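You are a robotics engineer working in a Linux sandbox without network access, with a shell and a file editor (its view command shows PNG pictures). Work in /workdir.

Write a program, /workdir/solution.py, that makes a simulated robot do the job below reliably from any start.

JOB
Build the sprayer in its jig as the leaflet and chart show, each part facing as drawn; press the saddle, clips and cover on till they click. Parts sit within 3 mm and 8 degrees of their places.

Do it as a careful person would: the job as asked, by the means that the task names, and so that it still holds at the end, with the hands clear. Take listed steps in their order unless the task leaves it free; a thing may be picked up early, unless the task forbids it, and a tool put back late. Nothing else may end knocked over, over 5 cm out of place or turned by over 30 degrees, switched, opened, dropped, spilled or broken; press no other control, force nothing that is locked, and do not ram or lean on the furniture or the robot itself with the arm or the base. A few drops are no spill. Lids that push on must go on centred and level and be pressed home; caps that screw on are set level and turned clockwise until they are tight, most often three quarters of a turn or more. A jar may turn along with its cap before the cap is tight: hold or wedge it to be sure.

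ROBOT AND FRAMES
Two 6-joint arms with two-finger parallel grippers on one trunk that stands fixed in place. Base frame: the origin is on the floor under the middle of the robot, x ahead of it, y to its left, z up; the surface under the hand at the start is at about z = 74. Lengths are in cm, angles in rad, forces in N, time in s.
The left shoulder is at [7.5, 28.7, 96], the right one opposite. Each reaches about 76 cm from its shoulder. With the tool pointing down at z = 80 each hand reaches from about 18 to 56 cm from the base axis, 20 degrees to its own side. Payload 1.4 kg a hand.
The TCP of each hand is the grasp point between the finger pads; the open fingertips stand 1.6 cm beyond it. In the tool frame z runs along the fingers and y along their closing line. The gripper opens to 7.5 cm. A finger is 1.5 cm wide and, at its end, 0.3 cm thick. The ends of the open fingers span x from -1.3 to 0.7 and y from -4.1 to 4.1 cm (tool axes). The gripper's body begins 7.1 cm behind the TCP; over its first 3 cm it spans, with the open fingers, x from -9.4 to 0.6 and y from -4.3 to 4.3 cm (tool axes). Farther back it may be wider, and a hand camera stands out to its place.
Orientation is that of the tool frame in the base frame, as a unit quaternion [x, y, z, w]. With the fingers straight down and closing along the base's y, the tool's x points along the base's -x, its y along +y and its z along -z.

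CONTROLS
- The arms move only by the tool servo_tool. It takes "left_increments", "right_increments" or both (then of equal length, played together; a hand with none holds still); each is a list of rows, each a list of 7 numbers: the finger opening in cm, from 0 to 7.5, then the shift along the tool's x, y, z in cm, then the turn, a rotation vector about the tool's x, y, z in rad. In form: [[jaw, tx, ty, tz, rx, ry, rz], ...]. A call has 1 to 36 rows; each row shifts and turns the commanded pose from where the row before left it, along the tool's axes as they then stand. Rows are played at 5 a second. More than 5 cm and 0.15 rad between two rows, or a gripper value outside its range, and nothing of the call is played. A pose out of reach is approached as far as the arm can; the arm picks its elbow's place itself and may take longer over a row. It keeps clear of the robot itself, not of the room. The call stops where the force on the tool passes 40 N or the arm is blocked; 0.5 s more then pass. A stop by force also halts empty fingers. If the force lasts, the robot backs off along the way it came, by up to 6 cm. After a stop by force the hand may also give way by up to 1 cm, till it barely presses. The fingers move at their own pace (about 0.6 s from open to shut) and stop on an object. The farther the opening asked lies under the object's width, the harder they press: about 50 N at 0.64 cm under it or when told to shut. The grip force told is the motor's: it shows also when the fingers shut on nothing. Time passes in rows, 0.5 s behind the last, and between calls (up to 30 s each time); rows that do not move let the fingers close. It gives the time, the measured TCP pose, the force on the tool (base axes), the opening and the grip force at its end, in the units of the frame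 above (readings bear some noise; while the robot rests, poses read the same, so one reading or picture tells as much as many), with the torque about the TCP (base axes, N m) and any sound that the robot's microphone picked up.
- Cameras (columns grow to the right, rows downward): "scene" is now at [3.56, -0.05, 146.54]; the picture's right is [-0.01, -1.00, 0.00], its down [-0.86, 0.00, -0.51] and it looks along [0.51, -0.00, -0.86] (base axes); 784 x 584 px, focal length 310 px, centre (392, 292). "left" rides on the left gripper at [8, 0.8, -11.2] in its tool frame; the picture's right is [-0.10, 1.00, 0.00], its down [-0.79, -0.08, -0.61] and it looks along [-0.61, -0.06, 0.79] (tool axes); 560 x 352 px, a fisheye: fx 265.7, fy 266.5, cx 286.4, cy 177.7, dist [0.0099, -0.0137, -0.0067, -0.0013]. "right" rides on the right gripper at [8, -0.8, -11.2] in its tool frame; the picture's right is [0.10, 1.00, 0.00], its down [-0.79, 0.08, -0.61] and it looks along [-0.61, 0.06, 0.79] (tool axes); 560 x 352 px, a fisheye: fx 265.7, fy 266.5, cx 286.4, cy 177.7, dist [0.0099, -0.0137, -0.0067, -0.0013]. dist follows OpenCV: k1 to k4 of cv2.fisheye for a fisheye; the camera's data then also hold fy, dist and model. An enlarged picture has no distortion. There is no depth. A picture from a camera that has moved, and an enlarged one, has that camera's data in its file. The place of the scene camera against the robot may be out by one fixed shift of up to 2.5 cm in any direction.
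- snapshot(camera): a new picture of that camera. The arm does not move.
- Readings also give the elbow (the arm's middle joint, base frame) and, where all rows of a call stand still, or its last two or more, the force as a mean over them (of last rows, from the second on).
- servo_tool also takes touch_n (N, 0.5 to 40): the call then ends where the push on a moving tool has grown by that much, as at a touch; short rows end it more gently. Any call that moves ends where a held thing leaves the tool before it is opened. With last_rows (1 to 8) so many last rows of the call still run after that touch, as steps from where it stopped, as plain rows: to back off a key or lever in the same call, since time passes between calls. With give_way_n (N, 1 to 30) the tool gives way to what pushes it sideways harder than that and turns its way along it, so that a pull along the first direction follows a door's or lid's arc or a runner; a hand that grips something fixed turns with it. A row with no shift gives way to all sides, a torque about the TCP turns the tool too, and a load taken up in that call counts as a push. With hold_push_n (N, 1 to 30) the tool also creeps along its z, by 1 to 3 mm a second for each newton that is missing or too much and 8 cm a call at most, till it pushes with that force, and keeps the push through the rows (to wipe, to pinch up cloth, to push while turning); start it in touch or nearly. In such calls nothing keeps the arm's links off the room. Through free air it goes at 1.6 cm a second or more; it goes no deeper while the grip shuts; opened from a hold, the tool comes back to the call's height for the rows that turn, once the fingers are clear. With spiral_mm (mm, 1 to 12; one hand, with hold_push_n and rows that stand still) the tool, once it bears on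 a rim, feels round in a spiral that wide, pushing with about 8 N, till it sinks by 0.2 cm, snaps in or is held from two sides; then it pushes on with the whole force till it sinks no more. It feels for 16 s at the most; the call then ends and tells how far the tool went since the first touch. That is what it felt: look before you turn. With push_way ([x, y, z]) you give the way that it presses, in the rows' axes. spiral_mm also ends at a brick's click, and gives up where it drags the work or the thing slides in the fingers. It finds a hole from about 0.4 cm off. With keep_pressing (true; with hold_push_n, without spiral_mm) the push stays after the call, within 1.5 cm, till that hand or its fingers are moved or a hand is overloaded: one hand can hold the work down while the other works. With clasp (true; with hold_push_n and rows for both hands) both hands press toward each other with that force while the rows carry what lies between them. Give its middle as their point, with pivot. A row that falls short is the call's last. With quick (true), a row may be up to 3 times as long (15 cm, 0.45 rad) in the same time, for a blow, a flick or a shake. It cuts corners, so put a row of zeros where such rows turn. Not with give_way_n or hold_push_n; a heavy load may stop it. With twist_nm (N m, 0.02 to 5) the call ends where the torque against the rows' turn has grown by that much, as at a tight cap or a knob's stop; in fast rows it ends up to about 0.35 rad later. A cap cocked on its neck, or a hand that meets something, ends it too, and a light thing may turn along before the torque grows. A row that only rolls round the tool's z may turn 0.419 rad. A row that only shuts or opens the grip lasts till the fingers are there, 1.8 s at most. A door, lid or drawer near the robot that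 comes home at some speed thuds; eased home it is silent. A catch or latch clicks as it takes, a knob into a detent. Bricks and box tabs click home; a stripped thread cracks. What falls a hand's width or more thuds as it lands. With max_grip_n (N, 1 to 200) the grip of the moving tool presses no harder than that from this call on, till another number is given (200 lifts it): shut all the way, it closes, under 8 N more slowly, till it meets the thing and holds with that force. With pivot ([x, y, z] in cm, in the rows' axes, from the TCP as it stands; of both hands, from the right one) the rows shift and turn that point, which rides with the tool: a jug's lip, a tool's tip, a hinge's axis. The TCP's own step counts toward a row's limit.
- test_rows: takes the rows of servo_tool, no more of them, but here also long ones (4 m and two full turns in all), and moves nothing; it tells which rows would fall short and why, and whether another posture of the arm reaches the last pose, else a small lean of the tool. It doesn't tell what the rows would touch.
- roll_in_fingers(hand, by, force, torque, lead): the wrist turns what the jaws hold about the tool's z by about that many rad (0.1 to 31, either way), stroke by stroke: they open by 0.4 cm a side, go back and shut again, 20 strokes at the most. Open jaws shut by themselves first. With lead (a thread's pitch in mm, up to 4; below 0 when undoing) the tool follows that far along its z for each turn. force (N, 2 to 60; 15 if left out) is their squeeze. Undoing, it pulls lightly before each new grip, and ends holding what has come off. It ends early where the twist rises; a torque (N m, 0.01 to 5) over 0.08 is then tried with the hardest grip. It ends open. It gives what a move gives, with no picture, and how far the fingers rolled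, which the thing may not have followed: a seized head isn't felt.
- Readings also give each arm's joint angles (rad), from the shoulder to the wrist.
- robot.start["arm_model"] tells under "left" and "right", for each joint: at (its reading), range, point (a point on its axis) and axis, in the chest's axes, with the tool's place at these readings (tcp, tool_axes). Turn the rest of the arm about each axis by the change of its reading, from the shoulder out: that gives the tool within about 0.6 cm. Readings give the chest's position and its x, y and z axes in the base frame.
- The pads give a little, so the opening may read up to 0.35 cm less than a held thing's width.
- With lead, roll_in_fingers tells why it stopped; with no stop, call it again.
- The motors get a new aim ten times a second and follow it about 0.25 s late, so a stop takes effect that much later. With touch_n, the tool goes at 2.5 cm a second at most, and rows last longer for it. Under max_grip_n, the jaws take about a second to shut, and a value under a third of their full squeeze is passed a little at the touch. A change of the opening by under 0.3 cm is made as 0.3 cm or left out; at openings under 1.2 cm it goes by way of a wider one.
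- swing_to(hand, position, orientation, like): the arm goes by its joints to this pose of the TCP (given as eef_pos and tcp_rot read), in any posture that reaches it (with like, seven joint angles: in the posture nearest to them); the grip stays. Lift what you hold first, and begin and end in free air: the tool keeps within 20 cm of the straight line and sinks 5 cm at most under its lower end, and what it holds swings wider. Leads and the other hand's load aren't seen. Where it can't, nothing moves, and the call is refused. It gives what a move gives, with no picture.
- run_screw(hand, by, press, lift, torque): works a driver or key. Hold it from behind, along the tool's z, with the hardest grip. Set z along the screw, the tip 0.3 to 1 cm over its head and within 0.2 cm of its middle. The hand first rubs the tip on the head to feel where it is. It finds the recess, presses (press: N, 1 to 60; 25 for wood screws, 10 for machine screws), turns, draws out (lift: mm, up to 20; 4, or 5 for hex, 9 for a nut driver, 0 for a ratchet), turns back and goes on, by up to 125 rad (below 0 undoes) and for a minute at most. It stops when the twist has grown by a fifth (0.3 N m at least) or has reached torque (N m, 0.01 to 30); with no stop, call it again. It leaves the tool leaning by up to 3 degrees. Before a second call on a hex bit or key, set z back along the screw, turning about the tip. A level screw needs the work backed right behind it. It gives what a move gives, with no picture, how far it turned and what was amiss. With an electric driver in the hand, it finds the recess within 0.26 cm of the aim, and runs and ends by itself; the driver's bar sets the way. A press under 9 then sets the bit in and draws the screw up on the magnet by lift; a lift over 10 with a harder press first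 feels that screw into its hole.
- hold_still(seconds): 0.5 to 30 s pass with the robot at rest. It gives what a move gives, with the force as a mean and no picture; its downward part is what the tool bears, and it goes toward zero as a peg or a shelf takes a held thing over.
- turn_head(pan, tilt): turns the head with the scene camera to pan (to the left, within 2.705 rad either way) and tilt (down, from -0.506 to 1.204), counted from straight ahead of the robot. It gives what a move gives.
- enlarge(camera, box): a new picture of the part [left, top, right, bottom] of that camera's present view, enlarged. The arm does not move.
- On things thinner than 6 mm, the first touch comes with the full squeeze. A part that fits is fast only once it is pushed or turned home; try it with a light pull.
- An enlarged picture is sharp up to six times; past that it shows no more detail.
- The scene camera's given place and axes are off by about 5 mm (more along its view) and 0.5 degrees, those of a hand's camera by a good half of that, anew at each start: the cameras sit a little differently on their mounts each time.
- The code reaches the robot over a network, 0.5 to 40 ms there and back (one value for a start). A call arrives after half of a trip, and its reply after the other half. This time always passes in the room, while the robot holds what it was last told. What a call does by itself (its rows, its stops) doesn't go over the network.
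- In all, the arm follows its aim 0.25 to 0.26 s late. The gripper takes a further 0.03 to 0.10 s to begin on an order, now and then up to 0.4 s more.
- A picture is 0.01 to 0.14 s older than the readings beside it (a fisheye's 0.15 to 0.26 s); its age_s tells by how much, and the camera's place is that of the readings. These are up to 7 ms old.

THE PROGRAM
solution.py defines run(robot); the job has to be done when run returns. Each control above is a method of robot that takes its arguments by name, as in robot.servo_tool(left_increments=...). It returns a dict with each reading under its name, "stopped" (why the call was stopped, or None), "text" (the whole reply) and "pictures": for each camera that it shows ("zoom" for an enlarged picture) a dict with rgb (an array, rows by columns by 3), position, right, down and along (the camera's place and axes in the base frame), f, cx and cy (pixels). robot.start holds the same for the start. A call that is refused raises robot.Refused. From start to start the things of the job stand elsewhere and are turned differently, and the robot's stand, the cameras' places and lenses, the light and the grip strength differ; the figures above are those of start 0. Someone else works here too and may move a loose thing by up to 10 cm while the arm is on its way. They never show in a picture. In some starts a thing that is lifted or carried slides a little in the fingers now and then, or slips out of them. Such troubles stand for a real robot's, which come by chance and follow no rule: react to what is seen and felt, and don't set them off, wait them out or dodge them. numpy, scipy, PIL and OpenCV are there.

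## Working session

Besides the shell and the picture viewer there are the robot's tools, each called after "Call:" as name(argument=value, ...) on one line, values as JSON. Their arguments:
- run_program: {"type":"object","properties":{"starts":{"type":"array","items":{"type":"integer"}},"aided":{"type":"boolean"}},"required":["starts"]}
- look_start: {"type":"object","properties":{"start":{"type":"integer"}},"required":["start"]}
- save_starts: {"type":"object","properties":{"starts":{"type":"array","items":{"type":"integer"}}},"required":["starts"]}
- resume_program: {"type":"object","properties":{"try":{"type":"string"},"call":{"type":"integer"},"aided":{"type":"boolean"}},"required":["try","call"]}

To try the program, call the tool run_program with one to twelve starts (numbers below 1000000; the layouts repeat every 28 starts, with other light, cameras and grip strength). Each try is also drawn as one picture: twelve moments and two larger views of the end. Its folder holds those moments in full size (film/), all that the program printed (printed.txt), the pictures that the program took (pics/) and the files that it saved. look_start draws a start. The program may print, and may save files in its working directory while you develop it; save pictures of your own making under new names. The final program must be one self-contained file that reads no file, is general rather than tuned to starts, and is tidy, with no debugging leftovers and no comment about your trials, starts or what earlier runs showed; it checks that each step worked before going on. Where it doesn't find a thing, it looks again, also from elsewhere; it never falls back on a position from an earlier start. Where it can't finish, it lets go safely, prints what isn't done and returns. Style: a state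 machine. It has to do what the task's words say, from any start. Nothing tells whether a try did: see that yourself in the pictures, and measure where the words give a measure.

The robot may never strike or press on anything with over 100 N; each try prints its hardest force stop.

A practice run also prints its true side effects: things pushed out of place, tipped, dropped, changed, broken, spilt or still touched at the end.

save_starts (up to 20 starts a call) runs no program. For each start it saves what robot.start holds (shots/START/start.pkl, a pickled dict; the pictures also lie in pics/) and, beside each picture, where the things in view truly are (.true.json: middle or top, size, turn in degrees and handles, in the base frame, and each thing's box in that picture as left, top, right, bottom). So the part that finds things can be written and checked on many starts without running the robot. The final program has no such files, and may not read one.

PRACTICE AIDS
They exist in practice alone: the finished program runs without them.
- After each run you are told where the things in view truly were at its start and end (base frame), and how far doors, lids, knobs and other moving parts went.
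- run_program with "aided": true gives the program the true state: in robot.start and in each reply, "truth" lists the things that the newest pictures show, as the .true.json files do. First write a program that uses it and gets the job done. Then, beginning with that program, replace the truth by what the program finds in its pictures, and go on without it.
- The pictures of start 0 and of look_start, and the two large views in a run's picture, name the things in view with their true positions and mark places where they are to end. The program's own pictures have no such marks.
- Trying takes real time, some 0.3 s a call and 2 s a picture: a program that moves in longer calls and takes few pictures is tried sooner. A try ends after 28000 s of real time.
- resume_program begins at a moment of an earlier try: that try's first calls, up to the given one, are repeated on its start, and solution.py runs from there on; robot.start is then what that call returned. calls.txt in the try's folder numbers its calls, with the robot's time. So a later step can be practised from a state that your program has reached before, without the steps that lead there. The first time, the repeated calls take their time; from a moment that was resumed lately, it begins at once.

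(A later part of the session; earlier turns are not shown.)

```bash
cd /workdir; cat src/f_finder.py src/g_bench.py
```

```text
# ---------------------------------------------------------------- height maps

class Relief:
    """The height of some things over a grid in the base frame."""
    CELL = 0.1
    LOW, HIGH = np.array([10.0, -80.0]), np.array([95.0, 80.0])

    def __init__(self, things=()):
        self.height = np.full(np.round((self.HIGH - self.LOW) / self.CELL).astype(int), TABLE_Z, np.float32)
        self.grown = {}
        for solid, T in things:
            for piece in solid.pieces:
                self.add(piece, T)

    def add(self, piece, T):
        corners = apply(T, piece.corners)
        low, high = self.cells(corners.min(0)), self.cells(corners.max(0)) + 1
        x, y = ((np.arange(low[i], high[i]) * self.CELL + self.LOW[i]).astype(np.float32) for i in (0, 1))
        normals = piece.normals @ T[:3, :3].T
        top, bottom = corners[:, 2].max(), -1e3
        for (a, b, c), d in zip(normals.tolist(), (piece.offsets + normals @ T[:3, 3] + 0.02).tolist()):
            level = (d - a * x[:, None] - b * y) / (c if abs(c) > 1e-3 else math.copysign(1e-3, c))
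            top, bottom = (top, np.maximum(bottom, level)) if math.copysign(1, c) < 0 else (np.minimum(top, level), bottom)
        patch = self.height[low[0]:high[0], low[1]:high[1]]
        np.maximum(patch, np.where(top >= bottom, top, 0), out=patch)

    def cells(self, points):
        index = np.rint((points[..., :2] - self.LOW) / self.CELL).astype(int)
        return np.clip(index, 0, np.array(self.height.shape) - 1)

    def under(self, points, margin=0.0):
        """The greatest height within a margin of each point; the least, for a margin below zero."""
        if margin and margin not in self.grown:
            side = 2 * round(abs(margin) / self.CELL) + 1
            shape = cv2.getStructuringElement(cv2.MORPH_ELLIPSE if side < 16 else cv2.MORPH_RECT, (side, side))
            self.grown[margin] = (cv2.dilate if margin > 0 else cv2.erode)(self.height, shape)
        index = self.cells(points)
        return self.grown.get(margin, self.height)[index[..., 0], index[..., 1]]

    def sunk(self, points, margin=0.0):
        """How deep the deepest of each set of points lies under the surface."""
        return (self.under(points, margin) - points[..., 2]).max(-1)


# ---------------------------------------------------------------- finding the large things

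class Plan:
    """A view redrawn as a map of the table's top."""
    CELL = 0.4

    def __init__(self, view, level=TABLE_Z + 0.8):
        self.x, self.y = (np.arange(Relief.LOW[i], Relief.HIGH[i], self.CELL) for i in (0, 1))
        self.view, self.level = view, level
        points = np.stack([*np.meshgrid(self.x, self.y, indexing='ij'), np.full((len(self.x), len(self.y)), level)], -1)
        small = view.whole(5.5)
        pixels = small.project(points)
        self.seen = small.shows(pixels, 0)
        self.colours = small.colours(pixels)
        u, v = chroma(self.colours)
        self.table = self.seen & (likeness(self.colours, PAINT['table']) > 0.3) & (v > 0.12)
        self.plain = (self.seen & (np.hypot(u, v) < 0.22) & (self.colours.mean(2) > 0.16)).astype(np.float32)

    def cells(self, points):
        return (points[..., :2] - Relief.LOW) / self.CELL

    def cover(self, mask, solid, T, value=1):
        """Paints what a thing hides of the map."""
        for piece in solid.pieces:
            flat = self.cells(self.view.on_level(self.view.project(apply(T, piece.corners)), self.level))
            cv2.fillConvexPoly(mask, cv2.convexHull(np.rint(flat[:, ::-1] * 8).astype(np.int32)), value, shift=3)
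        return mask

    def guesses(self, solid, z, yaws, taken, count):
        """The poses, best first, in which a solid's outline fits a plain patch that is not yet taken."""
        half = math.ceil(np.linalg.norm(solid.corners[:, :2], axis=1).max() / self.CELL) + 5
        evidence = np.where(taken, 0, np.where(self.table, -1, self.plain)).astype(np.float32)
        body = np.where(taken, -1, evidence).astype(np.float32)
        upright = np.zeros((2 * half + 1, 2 * half + 1), np.float32)
        for piece in solid.pieces:
            flat = np.rint((piece.corners[:, 1::-1] / self.CELL + half) * 8).astype(np.int32)
            cv2.fillConvexPoly(upright, cv2.convexHull(flat), 1, shift=3)
        found = []
        for yaw in yaws:
            inside = cv2.warpAffine(upright, cv2.getRotationMatrix2D((half, half), yaw / DEG, 1), upright.shape)
            border = cv2.dilate(inside, np.ones((7, 7))) - inside
            score = (cv2.filter2D(body, -1, inside / inside.sum()) - cv2.filter2D(evidence, -1, border / border.sum()))
            for _ in range(2):
                i, j = np.unravel_index(score.argmax(), score.shape)
                found.append((score[i, j], pose(rz(yaw), (self.x[i], self.y[j], z))))
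                score[max(0, i - 20):i + 20, max(0, j - 20):j + 20] = -9
        chosen = []
        for score, T in sorted(found, key=lambda f: -f[0]):
            if score > 0.6 and all(norm(T[:3, 3] - S[:3, 3]) > 4 or T[:3, 0] @ S[:3, 0] < 0.95 for S in chosen):
                chosen.append(T)
        return chosen[:count]

    def find(self, solid, z, yaws, taken, others, info):
        """Fits, best first, of a large thing that lies on the table."""
        fits = []
        for T in self.guesses(solid, z, yaws, taken, 4):
            view = self.view.around(apply(T, solid.middle), solid.radius + 3)
            view.others = others
            rough = fit_pose(solid, T, [view], info, reach=0.8, search=2.5, most=350)
            fits.append(fit_pose(solid, rough.T, [view], info, reach=0.3, mean=T, most=500))
        return sorted(fits, key=lambda fit: -fit.score)


# ---------------------------------------------------------------- finding the small parts

def spots(view, paint, where):
    """The places, clearest first, at which a view of about 10 pixels a cm shows a patch of this paint."""
    mask = (likeness(view.smooth(0.8), paint) > 0.55).astype(np.float32)
    share = cv2.GaussianBlur(mask, (0, 0), 4.5) + 0.2 * cv2.GaussianBlur(mask, (0, 0), 12)
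    rows, columns = np.nonzero((share > 0.2) & (share == cv2.dilate(share, np.ones((15, 15)))))
    order = np.argsort(-share[rows, columns])
    points = view.on_level(np.c_[columns, rows][order], TABLE_Z + 1.3)
    return points[where(points)]


class Patch:
    """A small picture of a place, and how much better than the background each paint explains it."""

    def __init__(self, kind, view, point, span=2.0):
        self.kind, self.solid = kind, kind.solid
        self.view = view = view.around(point, span * kind.reach + 0.3, 88)
        self.rays = view.rays(view.pixels())
        _, behind, _ = cast(view.others, view.T[:3, 3], self.rays.reshape(-1, 3))
        behind, colours = behind.reshape(88, 88), view.smooth(0.4)
        explained = np.zeros((88, 88), np.float32)
        for paint in np.unique(behind):
            explained[behind == paint] = likeness(colours[behind == paint], paint)
        self.likes = {paint: likeness(colours, paint).astype(np.float32)
                      for paint in set(self.solid.paints) - {PAINT['any']}}
        self.gains = {paint: np.log((0.08 + like) / (0.08 + 0.8 * explained)) for paint, like in self.likes.items()}
        self.spare = self.likes[kind.paint] * (1 - explained)
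        self.likes[kind.paint] *= 1 - 0.5 * explained

    def paints(self, T, rays):
        return cast([(self.solid, T)], self.view.T[:3, 3], rays.reshape(-1, 3))[1].reshape(rays.shape[:2])

    def slide(self, T):
        """The evidence for a pose when it is shifted to where it fits best, and the shifted pose."""
        middle = self.view.on_level(np.full(2, 43.5), T[2, 3])
        paints = self.paints(pose(T[:3, :3], middle), self.rays[22:66, 22:66])
        score = sum(cv2.matchTemplate(gain, (paints == paint).astype(np.float32), cv2.TM_CCORR)
                    for paint, gain in self.gains.items())
        row, column = np.unravel_index(score.argmax(), score.shape)
        return score[row, column], pose(T[:3, :3], self.view.on_level(np.array([column, row]) + 21.5, T[2, 3]))

    def judge(self, T):
        """The evidence for a pose, and from 0 to 1 how well the colours fit with none left over round it."""
        paints = self.paints(T, self.rays)
        masks = {paint: paints == paint for paint in self.likes if (paints == paint).any()}
        if not masks:
            return 0.0, 0.0
        inside = (paints > 0).astype(np.uint8)
        border = cv2.dilate(inside, np.ones((13, 13))) > cv2.dilate(inside, np.ones((3, 3)))
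        share = np.average([self.likes[paint][mask].mean() for paint, mask in masks.items()],
                           weights=[mask.sum() ** 0.7 for mask in masks.values()])
        return (sum(self.gains[paint][mask].sum() for paint, mask in masks.items()),
                share * max(0.0, 1 - 1.5 * self.spare[border].mean()))

    def likely_poses(self, ground, count):
        """The best few poses that differ clearly, each also leaned where that helps."""
        floor = ground.under(self.view.on_level(np.full(2, 43.5), TABLE_Z + 1.5))
        trials = [self.slide(shifted(T, floor * EZ)) for T in self.kind.ways_to_lie()]
        trials.sort(key=lambda trial: -trial[0] * (1 + 0.04 * (trial[1][2, 2] > 0.7)))
        chosen = []
        for score, T in trials:
            if len(chosen) < count and score > max(30, 0.65 * trials[0][0]):
                if all(self.kind.apart(T, other)[1] > 0.7 for _, other in chosen):
                    chosen.append((score, T))
        for score, T in chosen:
            leaned = T
            for angle in (0.35, 0.2, 0.2):
                turned = [self.slide(pose(turn(way * angle * axis) @ leaned[:3, :3], T[:3, 3]))
                          for axis in np.eye(3) for way in (-1, 1)]
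                score, leaned = max(turned + [(score, leaned)], key=lambda trial: trial[0])
            yield [T, leaned] if self.kind.levelled(leaned)[1] > 0.1 else [T]


def settled(solid, T, eye, ground):
    """The pose moved along the line of sight till the solid rests on the ground."""
    ray = unit(T[:3, 3] - eye)
    for _ in range(3):
        T = shifted(T, ray * ground.sunk(apply(T, solid.corners), -0.4) / ray[2])
    return T


Sighting = namedtuple('Sighting', 'quality T')
FLIPS = pose([np.eye(3), rz(np.pi), rx(np.pi), ry(np.pi)])


def resting_fit(kind, T, view, ground, height_error, search=0.0):
    """The part's pose near T, lying flat unless it clearly leans, and how well its edges fit."""
    solid, eye = kind.solid, view.T[:3, 3]
    T = settled(solid, T, eye, ground)
    free = fit_pose(solid, T, [view], spread((0.6, 0.6, 0.2 + height_error), 0.2), 0.35, search=search, most=300)
    T, lean = kind.levelled(free.T)
    if lean > 0.3:
        return free
    flat = fit_pose(solid, settled(solid, T, eye, ground), [view],
                    spread((0.4, 0.4, height_error), (0.006, 0.006, 0.2)), 0.2, most=300)
    return flat if flat.score > free.score - 0.07 or lean < 0.06 else free


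def sight(kind, view, point, ground, height_error, expected=None):
    """The best explanation of what lies at a point as a part of this kind; in doubt it lies upright."""
    close = view.around(point, 2 * kind.reach + 1)
    fits = [] if expected is None else [resting_fit(kind, expected, close, ground, height_error, 0.8)]
    for rank, poses in enumerate(Patch(kind, view, point).likely_poses(ground, 8)):
        fits += [resting_fit(kind, T, close, ground, height_error) for T in poses]
        if rank > 1 and max(fit.score for fit in fits) > 0.5:
            break
    if not fits:
        return Sighting(0.0, None)
    best = max(fits, key=lambda fit: fit.score)
    fits += [best._replace(T=best.T @ flip) for flip in FLIPS[1:] if kind.thin]
    patch = Patch(kind, view, best.T[:3, 3], 1.3)
    rated = []
    for fit in fits:
        evidence, agreement = patch.judge(fit.T)
        bias = (1 + 0.04 * (fit.T[2, 2] > 0.7)) * (1 - 0.03 * (kind.levelled(fit.T)[1] > 0.1))
        bias *= 1 + 0.08 * (expected is not None and kind.apart(fit.T, expected)[1] < 0.3)
        rated.append((max(evidence, 0) * (0.6 + 0.4 * fit.score) * bias, Sighting(fit.score * agreement, fit.T)))
    return max(rated, key=lambda entry: entry[0])[1]


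def find_parts(kinds, view, ground, where, known, ghosts):
    """The best sighting for each of these kinds, no two in one place; None where there is none.

    ghosts are the kinds and places of sightings that did not hold up; the like of them counts for less.
    """
    sightings, small = [], view.whole(10.5)
    for kind in dict.fromkeys(kinds):
        points = spots(small, kind.paint, where)[:40]
        ranked = sorted(((Patch(kind, view, point).spare[32:56, 32:56].mean(), point) for point in points),
                        key=lambda entry: -entry[0])
        tried = []
        for spare, point in ranked:
            if spare > 0.02 and len(tried) < 7 and all(norm(point - p) > 0.6 * kind.solid.radius for p in tried):
                tried.append(point)
                quality, T = sight(kind, view, point, ground, 0.05)
                refuted = sum(other is kind and norm(place - T[:3, 3]) < 1.5 for other, place in ghosts) if quality else 0
                sightings.append((kind, Sighting(quality * 0.6 ** refuted, T)))
    found, taken = [None] * len(kinds), list(known)
    for kind, (quality, T) in sorted(sightings, key=lambda s: -s[1].quality):
        free = [i for i, other in enumerate(kinds) if other is kind and found[i] is None]
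        if free and quality > 0.15 and not any(overlap(kind.solid, T, *other) for other in taken):
            found[free[0]] = Sighting(quality, T)
            taken.append((kind.solid, T))
    return found


def overlap(a, A, b, B):
    """Whether two small solids would be in one place."""
    def inside(solid, T, other, S):
        points = apply(inv(S) @ T, np.vstack([solid.middles, (solid.corners + solid.middle) / 2]))
        return (((points > other.lo - 0.1) & (points < other.hi + 0.1)).all(1)).mean() > 0.25
    return inside(a, A, b, B) or inside(b, B, a, A)


# ---------------------------------------------------------------- what is believed of the bench

ROBOT_FRONT, ROBOT_PLATE_Z = 19.5, 91.0


class Part:
    """One part of the sprayer: where it is, if that is known, and whether it is built in."""

    def __init__(self, name, kind):
        self.name, self.kind, self.solid = name, kind, kind.solid
        self.T, self.last_seen, self.measured = None, None, False
        self.built, self.clicked, self.stays = False, False, False
        self.failures = []

    def middle(self):
        return apply(self.T, self.solid.middle)

    def lose(self):
        self.T, self.last_seen, self.measured = None, self.last_seen if self.T is None else self.middle(), False


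class Bench:
    """The jig, the kitting boards, the parts, and what stands behind them."""

    def __init__(self):
        self.parts = [Part(name, kind) for name, kind in LEAFLET]
        self.shell = self.parts[0]
        self.jig, self.boards = None, {}
        self.scene_camera, self.ghosts = None, []
        self.top, self.walls = None, Relief().height
        self.walls[:round((ROBOT_FRONT - Relief.LOW[0]) / Relief.CELL)] = ROBOT_PLATE_Z

    def seat(self, part):
        """The pose that a part has when it is built in."""
        shell = self.shell.T if self.shell.built else self.jig @ pose(at=SHELL_IN_JIG)
        return shell @ pose(at=SEATS.get(part.name, (0, 0, 0)))

    def things(self, but=()):
        return ([(JIG, self.jig)] * (self.jig is not None) + [(KITTING_BOARDS[side], T) for side, T in self.boards.items()]
                + [(p.solid, p.T) for p in self.parts if p.T is not None and p not in but])

    def backdrop(self, but=()):
        return [(TABLE, pose())] + self.things(but)

    def relief(self, but=(), built=()):
        """The height of everything, with some parts left out and some as if they were built in."""
        relief = Relief(self.things(but) + [(p.solid, self.seat(p)) for p in built])
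        np.maximum(relief.height, self.walls, out=relief.height)
        return relief

    def ground(self):
        """What a small part can come to lie on."""
        plates = [(Solid(KITTING_BOARDS[side].pieces[:1]), T) for side, T in self.boards.items()]
        return Relief([(JIG, self.jig)] + plates + [(p.solid, p.T) for p in self.parts
                                                    if p.T is not None and (p.kind.large or p.built)])

    def on_table(self, points):
        """How far inside the table's free top each point lies."""
        index = np.rint((points[..., :2] - Relief.LOW) / Plan.CELL).astype(int)
        index = np.clip(index, 0, np.array(self.top.shape) - 1)
        return self.top[index[..., 0], index[..., 1]]

    def find_jig(self, view):
        """Finds the jig in the scene camera's view and takes it as the measure of level and height."""
        plan = Plan(view)
        fits = plan.find(JIG, TABLE_Z + PLATE, np.arange(-30, 31, 5) * DEG, np.zeros(plan.table.shape, bool),
                         [(TABLE, pose())], spread((2, 2, 1.5), (0.01, 0.01, 0.06)))
        if not fits or fits[0].score < 0.4:
            return False
        seen = fits[0].T
        jig = moved(seen, np.r_[0, 0, 0, rotvec(aligning(seen[:3, 2], EZ))], view.T[:3, 3])
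        self.jig = shifted(jig, EZ * (TABLE_Z + PLATE - jig[2, 3]))
        self.scene_camera = inv(seen) @ view.T
        return True

    def find_large(self, view):
        """Finds the loose large things and the free part of the table's top."""
        plan = Plan(view)
        self.boards = {}
        loose = [p for p in self.parts if p.kind.large and not p.built]
        for part in loose:
            part.T = None
        taken = plan.cover(np.zeros(plan.table.shape, np.uint8), JIG, self.jig)
        for which in loose[::-1] + list(KITTING_BOARDS):
            solid = which.solid if which in loose else KITTING_BOARDS[which]
            fits = plan.find(solid, TABLE_Z - solid.lo[2], np.arange(0, 360, 6) * DEG, taken,
                             self.backdrop(), spread((1.5, 1.5, 0.3), (0.03, 0.03, 0.06)))
            if fits and fits[0].score > 0.55:
                T = settled(solid, fits[0].T, view.T[:3, 3], Relief())
                plan.cover(taken, solid, T)
                if which in loose:
                    which.T = T
                else:
                    self.boards[which] = fit_pose(solid, pose(aligning(T[:3, 2], EZ) @ T[:3, :3], (*T[:2, 3], TABLE_Z + 0.8)),
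                                                  [view.around(T[:3, 3], 16)], spread((1, 1, 0.01), (1e-3, 1e-3, 0.03))).T
        if self.top is None:
            self.outline(plan.table | (taken > 0), plan)

    def outline(self, free, plan):
        """Takes the free top from a map of it; what borders on it at the back is kept clear of."""
        free = cv2.morphologyEx(free.astype(np.uint8), cv2.MORPH_CLOSE, np.ones((5, 5)))
        free = cv2.morphologyEx(free, cv2.MORPH_OPEN, np.ones((7, 7)))
        edge = max(cv2.findContours(free, cv2.RETR_EXTERNAL, cv2.CHAIN_APPROX_SIMPLE)[0], key=cv2.contourArea)
        free = cv2.drawContours(np.zeros_like(free), [edge], -1, 1, cv2.FILLED)
        free = cv2.morphologyEx(free, cv2.MORPH_CLOSE, np.ones((17, 17)))
        self.top = cv2.distanceTransform(free, cv2.DIST_L2, 3) * plan.CELL
        behind = cv2.distanceTransform(1 - free, cv2.DIST_L2, 3) * plan.CELL * (plan.x[:, None] > 55)
        walls = (TABLE_Z + np.minimum(4 * behind, 30)).astype(np.float32)
        self.walls = np.maximum(self.walls, cv2.resize(walls, self.walls.shape[::-1]))

    def find_small(self, view, parts):
        """Looks for these small parts in a view; those that it doesn't show are left unknown."""
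        view.others = self.backdrop()
        kinds = [part.kind for part in parts]
        known = [(p.solid, p.T) for p in self.parts if p.T is not None and not p.kind.large]
        found = find_parts(kinds, view, self.ground(), lambda p: self.on_table(p) > 0, known, self.ghosts)
        for part, seen in zip(parts, found):
            part.T = seen and seen.T

    def survey(self, view):
        """Finds the loose things in the scene camera's view; parts that are still where they were are kept."""
        view.T = self.jig @ self.scene_camera
        self.find_large(view)
        small = [p for p in self.parts if not p.kind.large and not p.built and not p.measured]
        for part in small:
            if part.T is not None:
                close = view.around(part.T[:3, 3], 2 * part.kind.reach + 1)
                close.others = self.backdrop([part])
                if fit_pose(part.solid, part.T, [close], spread(0.4, 0.03), 0.3, search=0.8, most=300).score < 0.5:
                    part.lose()
        self.find_small(view, [part for part in small if part.T is None])

    def in_shell(self, part):
        """Whether a part lies in or on the shell in the jig."""
        if part is self.shell or not self.shell.built:
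            return False
        return Relief([(SHELL.solid, self.shell.T)]).under(part.T[:3, 3], 0.2) > TABLE_Z and part.T[2, 3] > TABLE_Z + 2.5
```

```bash
cd /workdir; cat src/h_plan.py
```

```text
# ---------------------------------------------------------------- ways to hold a part

Grips = namedtuple('Grips', 'T width cost')
TIP, WIDE_OPEN = FINGER[0, 0], 7.5
FINGER_CORNERS = np.array([(x, share * outer, z, share) for z, back, front, _, outer in FINGER[:4]
                           for x in (back, front) for share in (0, 1)])


def patch_points(patches):
    grids = [np.meshgrid(*(np.linspace(lo, hi, 1 + round((hi - lo) / 0.14)) for lo, hi in patch)) for patch in patches]
    return np.vstack([np.stack(grid, -1).reshape(-1, 2) for grid in grids])


@functools.cache
def skin_points(solid):
    """Points along all edges of a solid."""
    step = 0.5 if solid.radius > 8 else 0.25
    counts = 2 + (np.linalg.norm(solid.edges[:, 1] - solid.edges[:, 0], axis=1) / step).astype(int)
    points = np.vstack([np.linspace(a, b, n) for (a, b), n in zip(solid.edges, counts)])
    return points[np.unique(np.rint(1.5 * points / step), axis=0, return_index=True)[1]]


def under_finger(x, z, grow):
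    """Whether points lie within a finger's outline, grown by so much."""
    return (z < TIP + grow) & (x < finger_at(z, 2) + grow) & (x > finger_at(z, 1) - 1.3 * grow)


def finger_places(kind, face, own, weight, width):
    """Good places (x, z, cost) of the TCP on a face; all points are given along the tool's axes."""
    step = 0.8 if kind.large else 0.35
    sideways = np.arange(math.floor(face[:, 0].min() / step), face[:, 0].max() / step + 1.5) * step
    depths = np.arange(face[:, 2].min() + 0.26, min(face[:, 2].max() + 0.8, face[:, 2].min() + 5.5), 0.2) - TIP
    x0, z0 = (a.reshape(-1, 1) for a in np.meshgrid(sideways, depths))
    x, z = face[:, 0] - x0, face[:, 2] - z0
    touch, sure = under_finger(x, z, 0) & (z > -1), under_finger(x, z, -0.22) & (z > -1)
    count = np.maximum(touch.sum(1), 1)
    middle = touch @ face[:, ::2] / count[:, None]
    size = np.sqrt(np.maximum(touch @ (face[:, ::2] ** 2).sum(1) / count - (middle ** 2).sum(1), 1e-4))
    lever = np.linalg.norm(middle - weight[::2], axis=1)
    cost = (0.35 / size + 1.2 * (1 - sure.sum(1) / count) ** 2 + 0.25 * np.abs(middle[:, 1] - z0[:, 0] - 1.0)
            + (0.12 * (lever + abs(weight[1])) if kind.large else 0.5 * lever))
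    cost += 0.6 * (width < 0.3) * np.maximum(0, 2.2 - x.max(1))
    rows = np.flatnonzero((sure.sum(1) > 1) & (size > 0.17))
    aside = np.abs(own[:, 1]) - width / 2
    near = (aside > 0.03) & (aside < 3.2)
    x, z = own[near, 0] - x0[rows], own[near, 2] - z0[rows]
    beside = aside[near] < finger_at(z, 4) + 0.55
    cost[rows] += 1.0 * (under_finger(x, z, 0.5) & beside).any(1)
    rows = rows[~(under_finger(x, z, 0.28) & beside).any(1)]
    rows = rows[np.argsort(cost[rows])]
    rows = rows[cost[rows] < cost[rows].min(initial=9) + 1.6]
    return [(x0[k, 0], z0[k, 0], cost[k]) for depth in depths for k in rows[z0[rows, 0] == depth][:4]]


@functools.cache
def grips_of(kind):
    """Tool poses in the part's frame that hold it, their widths, and a cost that is low for firm ones."""
    found = []
    for pad, flip, pitch in itertools.product(kind.pads, (1, -1), np.arange(48) * np.pi / 24):
        u, v = np.delete(np.eye(3), pad.axis, 0)
        y, z = flip * np.eye(3)[pad.axis], math.cos(pitch) * u + math.sin(pitch) * v
        if kind.large and z[2] > -0.6:
            continue
        rot, width = np.c_[np.cross(y, z), y, z], pad.span[1] - pad.span[0]
        centre = np.eye(3)[pad.axis] * sum(pad.span) / 2
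        points = patch_points(pad.patches) @ [u, v] + centre, skin_points(kind.body), kind.weight_at
        by_edges = kind.thin and width > 1
        for x, depth, cost in finger_places(kind, *((p - centre) @ rot for p in points), width):
            found.append((pose(rot, centre + rot @ (x, 0, depth)), width, cost + 2.5 * by_edges))
    return Grips(*map(np.array, zip(*found)))


def finger_cloud(width, spare, points=FINGER_POINTS):
    """Points over the room that both fingers need to open from a width by so much a side."""
    y = width / 2 + points[:, 1] + spare * points[:, 3]
    return np.vstack([np.c_[points[:, 0], way * y, points[:, 2]] for way in (-1, 1)])


def crowding(relief, points, levels):
    """For each set of points: infinite where the first margin isn't kept, else a cost for the others."""
    cost = np.where(relief.sunk(points, levels[0][0]) > -levels[0][1], np.inf, 0)
    rows = np.flatnonzero(cost == 0)
    for margin, weight in levels[1:]:
        cost[rows] += weight * np.clip(relief.sunk(points[rows], margin) / margin + 1, 0, 1)
    return cost


def in_chunks(rows):
    return np.array_split(rows, 1 + len(rows) // 1000)


def posture_cost(side, tools, relief):
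    """How awkward tool poses are for an arm: its reach, its joints' ends, its camera's view, room for its body."""
    q, slack = inverse(side, tools)
    margin = np.minimum(q - JOINT_LO, JOINT_HI - (0, 0, 0, 0.12, 0, 0) - q).min(-1)
    camera_height = tools[:, 2, :3] @ camera_mount(side)[:3, 3]
    cost = (np.where((slack > 0.7) & (margin > 0.09), 0, np.inf) + 0.25 * np.maximum(0, 3.0 - slack) ** 2
            + 12 * np.maximum(0, 0.35 - margin) ** 2 + 1.5 * (1 + tools[:, 2, 2]) + 3 * tools[:, 2, 1] ** 2
            + 0.2 * np.maximum(0, 6.5 - camera_height) + 0.06 * np.maximum(0, -side * tools[:, 1, 3] - 8))
    for rows in in_chunks(np.flatnonzero(np.isfinite(cost))):
        cost[rows] += crowding(relief, apply(tools[rows], BODY_POINTS[side]), [(0.5, 0.4), (1.5, 1.2)])
    return cost


def finger_cost(tools, widths, spare, relief, points=FINGER_POINTS):
    """How crowded the fingers are in these tool poses."""
    cost = np.zeros(len(tools))
    for width in np.unique(widths):
        rows = np.flatnonzero(widths == width)
        cost[rows] = crowding(relief, apply(tools[rows], finger_cloud(width, spare, FINGER_CORNERS[:8])), [(0, 0.05)])
        for chunk in in_chunks(rows[cost[rows] == 0]):
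            cloud = apply(tools[chunk], finger_cloud(width, spare, points))
            cost[chunk] = crowding(relief, cloud, [(0, 0.05), (0.2, 2.0), (0.5, 0.6)])
    return cost


# ---------------------------------------------------------------- planning a part's way to its seat

Move = namedtuple('Move', 'side grip width target stop cost rough', defaults=[False])
ARMS = (1, -1)
PICK_SPARE, RELEASE_SPARE, PRESS_GAP = 0.4, 0.22, 0.45
REGRIP_COST, GOOD_ENOUGH = 3.0, 7.0
LEAN = 10 * DEG


def least(values, groups, count):
    """The least of the values in each numbered group, along the last axis."""
    out = np.full(values.shape[:-1] + (count,), np.inf)
    for row, source in zip(out.reshape(-1, count), values.reshape(len(out.reshape(-1, count)), -1)):
        np.minimum.at(row, groups, source)
    return out


class Place:
    """Poses of a part that would all do, each at an extra cost, and the wanted grips that come from above."""

    def __init__(self, kind, poses, extras=0.0, wanted=True):
        grips, ups = grips_of(kind), poses[:, 2, :3].T
        fit = (grips.T[:, :3, 2] @ ups < -0.55) & (np.abs(grips.T[:, :3, 1] @ ups) < 0.72)
        self.grip, self.variant = np.nonzero(fit & np.reshape(wanted, (-1, 1)))
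        self.poses, self.count = poses, len(grips.T)
        self.tools, self.widths = poses[self.variant] @ grips.T[self.grip], grips.width[self.grip]
        self.entries = np.tile(np.broadcast_to(extras, len(poses))[self.variant], (2, 1))

    def rate(self, relief, spare):
        """The cost of holding the part here, by arm and grip."""
        self.entries += [posture_cost(side, self.tools, relief) for side in ARMS]
        rows = np.flatnonzero(np.isfinite(self.entries).any(0))
        self.entries[:, rows] += finger_cost(self.tools[rows], self.widths[rows], spare, relief)
        return least(self.entries, self.grip, self.count)

    def pose_for(self, arm, grip):
        rows = np.flatnonzero(self.grip == grip)
        return self.poses[self.variant[rows[self.entries[arm, rows].argmin()]]]


class Stand(Place):
    """A way to lie on a level surface, to be tried quickly at many stations; like grips are tried as one."""

    def __init__(self, kind, poses, extras, spare):
        super().__init__(kind, poses, extras)
        self.extras = extras
        room = finger_cost(shifted(self.tools, TABLE_Z * EZ), self.widths, spare, Relief(), FINGER_CORNERS)
        rows = np.flatnonzero(np.isfinite(room))
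        self.grip, self.own = self.grip[rows], self.entries[0, rows] + room[rows]
        looks = np.rint(np.c_[self.tools[rows, :3, 1] * 9, self.tools[rows, :3, 2] * 12, self.tools[rows, :2, 3] / 3])
        _, first, self.group = np.unique(looks, axis=0, return_index=True, return_inverse=True)
        self.tools, self.group = self.tools[rows[first]], self.group.ravel()
        self.variant = self.widths = self.entries = None

    def postures(self, arm, groups, stations, relief):
        tools = (stations[:, None] @ self.tools[groups]).reshape(-1, 4, 4)
        return posture_cost(ARMS[arm], tools, relief).reshape(len(stations), len(groups))

    def by_station(self, grip_costs, stations, relief):
        """The least cost at each station, given what each arm and grip costs elsewhere."""
        best = np.full(len(stations), np.inf)
        for arm, costs in enumerate(least(self.own + grip_costs[:, self.grip], self.group, len(self.tools))):
            groups = np.flatnonzero(np.isfinite(costs))
            groups = groups[np.argsort(costs[groups])[:200]]
            best = np.minimum(best, (self.postures(arm, groups, stations, relief) + costs[groups]).min(1, initial=np.inf))
        return best

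    def by_grip(self, station_costs, stations, relief):
        """The least cost of each arm and grip, given what each station costs afterwards."""
        rows = np.argsort(station_costs)[:80]
        groups = np.arange(len(self.tools))
        costs = np.array([(self.postures(arm, groups, stations[rows], relief) + station_costs[rows, None]).min(0, initial=np.inf)
                          for arm in (0, 1)])
        return least(self.own + costs[:, self.group], self.grip, self.count)


@functools.lru_cache(2)
def stands_of(kind):
    """For each steady way to lie: how the part may be put down so, and how taken up."""
    stands = []
    for lie in kind.lies:
        rest = kind.lying(lie)
        corners, weight = apply(rest, kind.solid.corners), apply(rest, kind.weight_at)
        foot = cv2.convexHull(corners[corners[:, 2] < 0.03, :2].astype(np.float32))
        footing = cv2.pointPolygonTest(foot, tuple(weight[:2].tolist()), True) / weight[2]
        rolls = kind.round_axis is not None and abs(lie[2, kind.round_axis]) < 0.5
        if footing > 0.25 or rolls or kind.large:
            leans = [np.eye(3)] + [spin(axis, way * 0.2) for axis in (0, 1) for way in (-1, 1)
                                   if footing > 0.5 and kind.round_axis is None and not kind.large]
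            put = np.concatenate([kind.lying(lean @ lie) @ kind.twins for lean in leans])
            extras = np.repeat([0.0] + [1.2] * (len(leans) - 1), len(kind.twins)) + 1.0 * (footing < 0.4 and not rolls)
            stands.append((Stand(kind, put, extras, PICK_SPARE), Stand(kind, rest @ kind.twins, 0.0, PICK_SPARE)))
    return [(put, take) for put, take in stands if len(put.tools) and len(take.tools)]


def stations_for(kind, bench, relief, parking):
    """Frames on free level spots, turned every way; for parking, away from the jig."""
    step = 4.0 if kind.large else 1.0
    spots = np.stack(np.meshgrid(np.arange(24, 62, step), np.arange(-50, 50, step), TABLE_Z), -1).reshape(-1, 3)
    turns = pose(rz(np.arange(24) * np.pi / 12))
    if kind.large:
        stations = (pose(at=spots)[:, None] @ turns).reshape(-1, 4, 4)
        feet = apply(stations, skin_points(kind.solid)[::12])
        free = (relief.under(feet, 1.5).max(1) < TABLE_Z + 0.1) & (bench.on_table(feet).min(1) > 1)
        return stations[free][::1 + free.sum() // 400]
    radius = round(kind.reach + 1.2, 1)
    spots[:, 2] = relief.under(spots, radius)
    free = (spots[:, 2] - relief.under(spots, -radius) < 0.1) & (spots[:, 2] < TABLE_Z + 1.1)
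    free &= bench.on_table(spots) > radius + 1.5
    if parking:
        free &= (np.abs(apply(inv(bench.jig), spots)[:, :2]) > (11.3 + radius, 13.1 + radius)).any(1)
    spots = spots[free]
    merit = (sum(2.0 * (relief.under(spots, radius + more) < spots[:, 2] + 1.1) for more in (1.5, 3.0))
             - 0.12 * np.abs(spots[:, 0] - 38) - 0.04 * np.abs(spots[:, 1]))
    chosen = []
    for spot in spots[np.argsort(-merit)]:
        if len(chosen) < 10 and all(norm(spot - other) > 8 for other in chosen):
            chosen.append(spot)
    return (pose(at=np.reshape(chosen, (-1, 1, 3))) @ turns).reshape(-1, 4, 4)


def seat_place(part, bench):
    """Where the hand may let go of a part: in its seat, or a little above it."""
    kind, seat = part.kind, bench.seat(part)
    rises = [0.0] if kind.large else [0.0, 0.15, 0.3, 0.45, 0.6][:5 if kind is JET else 4 if kind.snaps else 3]
    poses = np.concatenate([shifted(seat, rise * EZ) @ kind.twins for rise in rises])
    return Place(kind, poses, np.repeat(5 * np.array(rises), len(kind.twins)))


def leaning_poses(kind, jig):
    """Poses in which a board leans with one end on a block of the jig, facing either way."""
    poses, height = [], kind.body.hi[2]
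    for (_, face, way, span), facing in itertools.product(BLOCKS[:2], (0, np.pi)):
        gap = 0.1 + (min(BLOCK_HEIGHT, 2 * height) - height) * LEAN
        rot = rx(way * LEAN) @ rz(facing + np.pi / 2 * (kind is CHARGER))
        poses.append(jig @ pose(rot, (span[0] + 0.8 - kind.body.hi.max(), face + way * (BLOCK_THICKNESS + gap), height)))
    return poses


def plan_move(part, bench, start, before=(), aside=False):
    """The next move of a part toward its seat, by way of free spots if need be; None if there is none.

    start is what it costs to take the part, by arm and grip. With aside, the part is not seated by this move.
    With before, these parts are to be built in first, and the part only gets out of their way.
    """
    kind, grips = part.kind, grips_of(part.kind)
    now = bench.relief([part])
    later = bench.relief([part, *before], before) if before else now
    if not np.isfinite(start).any():
        return None

    def cheapest(place, costs, stop):
        arm, grip = np.unravel_index((start + costs).argmin(), start.shape)
        total = start[arm, grip] + costs[arm, grip]
        if np.isfinite(total):
            return [Move(ARMS[arm], grips.T[grip], grips.width[grip], place.pose_for(arm, grip), stop, total)]
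        return []

    seat = seat_place(part, bench)
    onward = direct = seat.rate(later, RELEASE_SPARE) + 3.0 * (kind.thin & (grips.width > 1))
    moves = [] if before or aside else cheapest(seat, onward, 'seat')
    if moves and moves[0].cost < GOOD_ENOUGH:
        return moves[0]
    for T in leaning_poses(kind, bench.jig) if kind.thin and not before else ():
        block = Place(kind, T[None])
        holding = block.rate(now, PICK_SPARE)
        costs = holding + (holding + grips.cost + direct).min() + REGRIP_COST
        moves += cheapest(block, costs, 'block')
        onward = np.minimum(onward, costs)
    both = bench.relief([part], before) if before else now
    stations = stations_for(kind, bench, both, bool(before))
    for _ in range(3 if len(stations) else 0):
        onward = onward + grips.cost + REGRIP_COST
        ahead = [(put, take, take.by_station(onward, stations, later)) for put, take in stands_of(kind)]
        ahead = [entry for entry in ahead if np.isfinite(entry[2]).any()]
        trials = []
        for put, take, rest in ahead:
            rows = np.flatnonzero(np.isfinite(rest))
            totals = put.by_station(start, stations[rows], now) + rest[rows]
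            trials += [(total, stations[k], put, take) for total, k in zip(totals, rows) if np.isfinite(total)]
        tried = []
        for total, station, put, take in sorted(trials, key=lambda trial: trial[0]):
            if len(tried) > 11 or total > min([move.cost for move in moves], default=np.inf) - 0.3:
                break
            if sum(norm(station[:3, 3] - other[:3, 3]) < 1 for other in tried) < 3:
                tried.append(station)
                leaving = Place(kind, station @ take.poses, wanted=np.isfinite(onward).any(0))
                arriving = Place(kind, station @ put.poses, put.extras, np.isfinite(start).any(0))
                rest = (leaving.rate(later, PICK_SPARE) + onward).min()
                moves += cheapest(arriving, arriving.rate(now, PICK_SPARE) + rest, 'table')
        if moves or not ahead:
            break
        onward = np.min([put.by_grip(rest, stations, later) for put, _, rest in ahead], 0)
    return min(moves, key=lambda move: move.cost, default=None)


def unlike(A, B):
    """How far poses are from others, with a radian counted as 2 cm."""
    change = inv(A) @ B
    angle = np.arccos(np.clip((np.trace(change[..., :3, :3], axis1=-2, axis2=-1) - 1) / 2, -1, 1))
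    return np.linalg.norm(change[..., :3, 3], axis=-1) + 2 * angle


def grip_gaps(kind, grip):
    """How unlike this grip each known one is, for each twin of the part."""
    return unlike(grips_of(kind).T, (kind.twins @ grip)[:, None])


def pick_costs(part, relief):
    """The ways to take a loose part where it lies, and their cost by arm and grip."""
    source = Place(part.kind, part.T @ part.kind.twins)
    return source, source.rate(relief, PICK_SPARE) + grips_of(part.kind).cost


def must_move_early(part, bench, before):
    """Whether a part lies where the shell is to go, or will be hard to get at once those before it are built in."""
    room = Relief([(SHELL.solid, bench.seat(bench.shell))])
    if (room.under(apply(part.T, part.solid.corners), 2.5) > TABLE_Z + 0.1).any():
        return True
    if room.under(part.T[:3, 3], 16) < TABLE_Z + 0.1:
        return False
    later = pick_costs(part, bench.relief([part, *before], before))[1].min()
    return later > 5 and later >= pick_costs(part, bench.relief([part]))[1].min() + 1.5


def plan_fetch(part, bench, before):
    """A move that takes a part across its middle, however it is turned, and sets it down on a free spot."""
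    kind, relief = part.kind, bench.relief([part])
    corners = apply(part.T, kind.body.corners)
    foot = np.r_[part.middle()[:2], corners[:, 2].min()]
    heights = np.arange(0.1, max(0.15, np.ptp(corners[:, 2]) - 0.5), 0.15)
    yaw, tilt, height = (a.ravel() for a in np.meshgrid(np.arange(48) * np.pi / 24, np.arange(-21, 58, 3) * DEG, heights))
    rots = rz(yaw) @ ry(-tilt) @ DOWN
    tips = rots @ (FINGER[0, 1], 0, TIP)
    tips[:, 2] = np.minimum(tips[:, 2], rots[:, 2] @ (FINGER[0, 2], 0, TIP))
    spans = (corners - foot) @ rots[:, :, 1].T
    widths = np.round(np.ptp(spans, axis=0) + 0.2, 1)
    tools = pose(rots, foot + height[:, None] * EZ - tips + rots[:, :, 1] * (spans.max(0) + spans.min(0))[:, None] / 2)
    axis = np.abs(part.T[2, :3]).argmin() if kind.round_axis is None else kind.round_axis
    skew = np.arcsin(np.abs(rots[:, :, 1] @ part.T[:3, axis]).clip(0, 1))
    own = (8 * np.minimum(skew, np.pi / 2 - skew) ** 2 + 1.5 * height + np.where(widths < WIDE_OPEN - 0.3, 0, np.inf)
           + finger_cost(tools, widths, PICK_SPARE, relief))
    stations = stations_for(kind, bench, bench.relief([part], before), True)
    targets, moves = stations @ shifted(part.T, -foot), []
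    for side in ARMS if len(stations) else ():
        costs = own + posture_cost(side, tools, relief)
        for other, grip in part.failures:
            costs += 2.0 * (other == side) * np.clip(1.5 - unlike(tools, part.T @ grip), 0, 1)
        for k in np.argsort(costs)[:min(12, np.isfinite(costs).sum())]:
            grip = inv(part.T) @ tools[k]
            there = (posture_cost(side, targets @ grip, relief) + np.linspace(0, 2, len(targets))
                     + finger_cost(targets @ grip, widths[[k] * len(targets)], PICK_SPARE, relief))
            moves.append(Move(side, grip, widths[k], targets[there.argmin()], 'table', costs[k] + there.min(), True))
    return min((move for move in moves if np.isfinite(move.cost)), key=lambda move: move.cost, default=None)


def plan_pick(part, bench, before):
    """The pose in which a loose part is taken and its next move; grips like those that failed are avoided."""
    kind, grips = part.kind, grips_of(part.kind)
    source, start = pick_costs(part, bench.relief([part]))
    for side, grip in part.failures:
        start[ARMS.index(side)] += 2.0 * np.clip(1.5 - grip_gaps(kind, grip).min(0), 0, 1)
    move = plan_move(part, bench, start, before)
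    if move is None:
        return part.T, None if kind.large else plan_fetch(part, bench, before)
    return source.pose_for(ARMS.index(move.side), np.abs(grips.T - move.grip).sum((1, 2)).argmin()), move


def plan_put_down(part, bench, side, grip):
    """A move that lays aside a part that is already held, and the twin of the part that it is meant for."""
    gaps = grip_gaps(part.kind, grip)
    start = np.full((2, gaps.shape[1]), np.inf)
    start[ARMS.index(side)] = np.where(gaps.min(0) < gaps.min() + 0.6, 10 * gaps.min(0), np.inf)
    move = plan_move(part, bench, start, aside=True)
    return move and part.kind.nearest_twin(inv(grip), inv(move.grip)), move


# ---------------------------------------------------------------- postures for looking and pressing

def tool_turns(side, point):
    """Many ways to turn a hand that works at a point, with its fingers more or less down."""
    heading = math.atan2(*(point - shoulder(side))[1::-1])
    tilt, roll, yaw = (a.ravel() * DEG for a in np.meshgrid(np.arange(-30, 61, 5), (-20, 0, 20), np.arange(-105, 106, 15)))
    return rz(heading) @ ry(-tilt) @ rx(roll) @ rz(yaw) @ DOWN


def plan_view(point, relief, distance, sides, earlier=(), facing=np.zeros(3)):
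    """An arm and a pose from which its camera looks freely down at a point.

    The line of sight is unlike the earlier ones, and shows a face that has the normal facing.
    """
    options = []
    for side in sides:
        rots, mount = tool_turns(side, point), camera_mount(side)
        rays = rots @ mount[:3, :3] @ unit((0, -0.2, 1))
        eyes = point - distance * rays
        tools = pose(rots, eyes - rots @ mount[:3, 3])
        line = point - rays[:, None] * np.arange(1.5, 9, 0.3)[:, None]
        cost = posture_cost(side, tools, relief) + 5 * rays[:, 2] + 4 * np.clip(relief.sunk(line, 0.3) + 0.5, 0, 1.5)
        cost += crowding(relief, apply(tools, finger_cloud(4, 0, FINGER_CORNERS)), [(1.2, 1.5)])
        cost += sum(7 * np.clip(1 - np.linalg.norm(rays - ray, axis=1) / 0.9, 0, 1) for ray in earlier)
        cost -= 6 * np.minimum(np.abs(rays @ facing), 0.6)
        options.append((cost.min() + 1.5 * (side != sides[0]), side, tools[cost.argmin()]))
    cost, side, tool = min(options, key=lambda option: option[0])
    return (side, tool) if np.isfinite(cost) else None


def plan_press(point, relief, across):
    """An arm and a pose in which its fingertips stand on a point and pressing twists its wrist least.

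    Tips that bear on both sides of the point, in the direction across, are preferred.
    """
    options, tips = [], finger_cloud(PRESS_GAP, 0, FINGER_CORNERS[:4])
    yaw, tilt = (a.ravel() * DEG for a in np.meshgrid(np.arange(0, 360, 15), np.arange(-30, 46, 5)))
    for side in ARMS:
        rots = np.concatenate([tool_turns(side, point), rz(yaw) @ ry(-tilt) @ DOWN])
        corners = tips @ np.swapaxes(rots, 1, 2)
        bearing = np.exp(-(corners[..., 2:] - corners[..., 2:].min(1, keepdims=True)) / 0.08)
        bearing /= bearing.sum(1, keepdims=True)
        offsets = (corners * bearing).sum(1)
        stance = np.sqrt((((corners - offsets[:, None]) @ across) ** 2 * bearing[..., 0]).sum(1))
        offsets[:, 2] = corners[..., 2].min(1)
        tools = pose(rots, point - offsets)
        _, joints, axes = chain(side, inverse(side, tools)[0])
        levers = np.linalg.norm(np.cross(axes, point - joints)[:, 3:, 2], axis=1)
        cost = (posture_cost(side, tools, relief) + 0.25 * levers - 10 * np.minimum(stance, 0.35)
                + finger_cost(shifted(tools, 0.3 * EZ), np.full(len(tools), PRESS_GAP), 0, relief))
        options.append((cost.min(), side, tools[cost.argmin()]))
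    cost, side, tool = min(options, key=lambda option: option[0])
    return (side, tool) if np.isfinite(cost) else None
```

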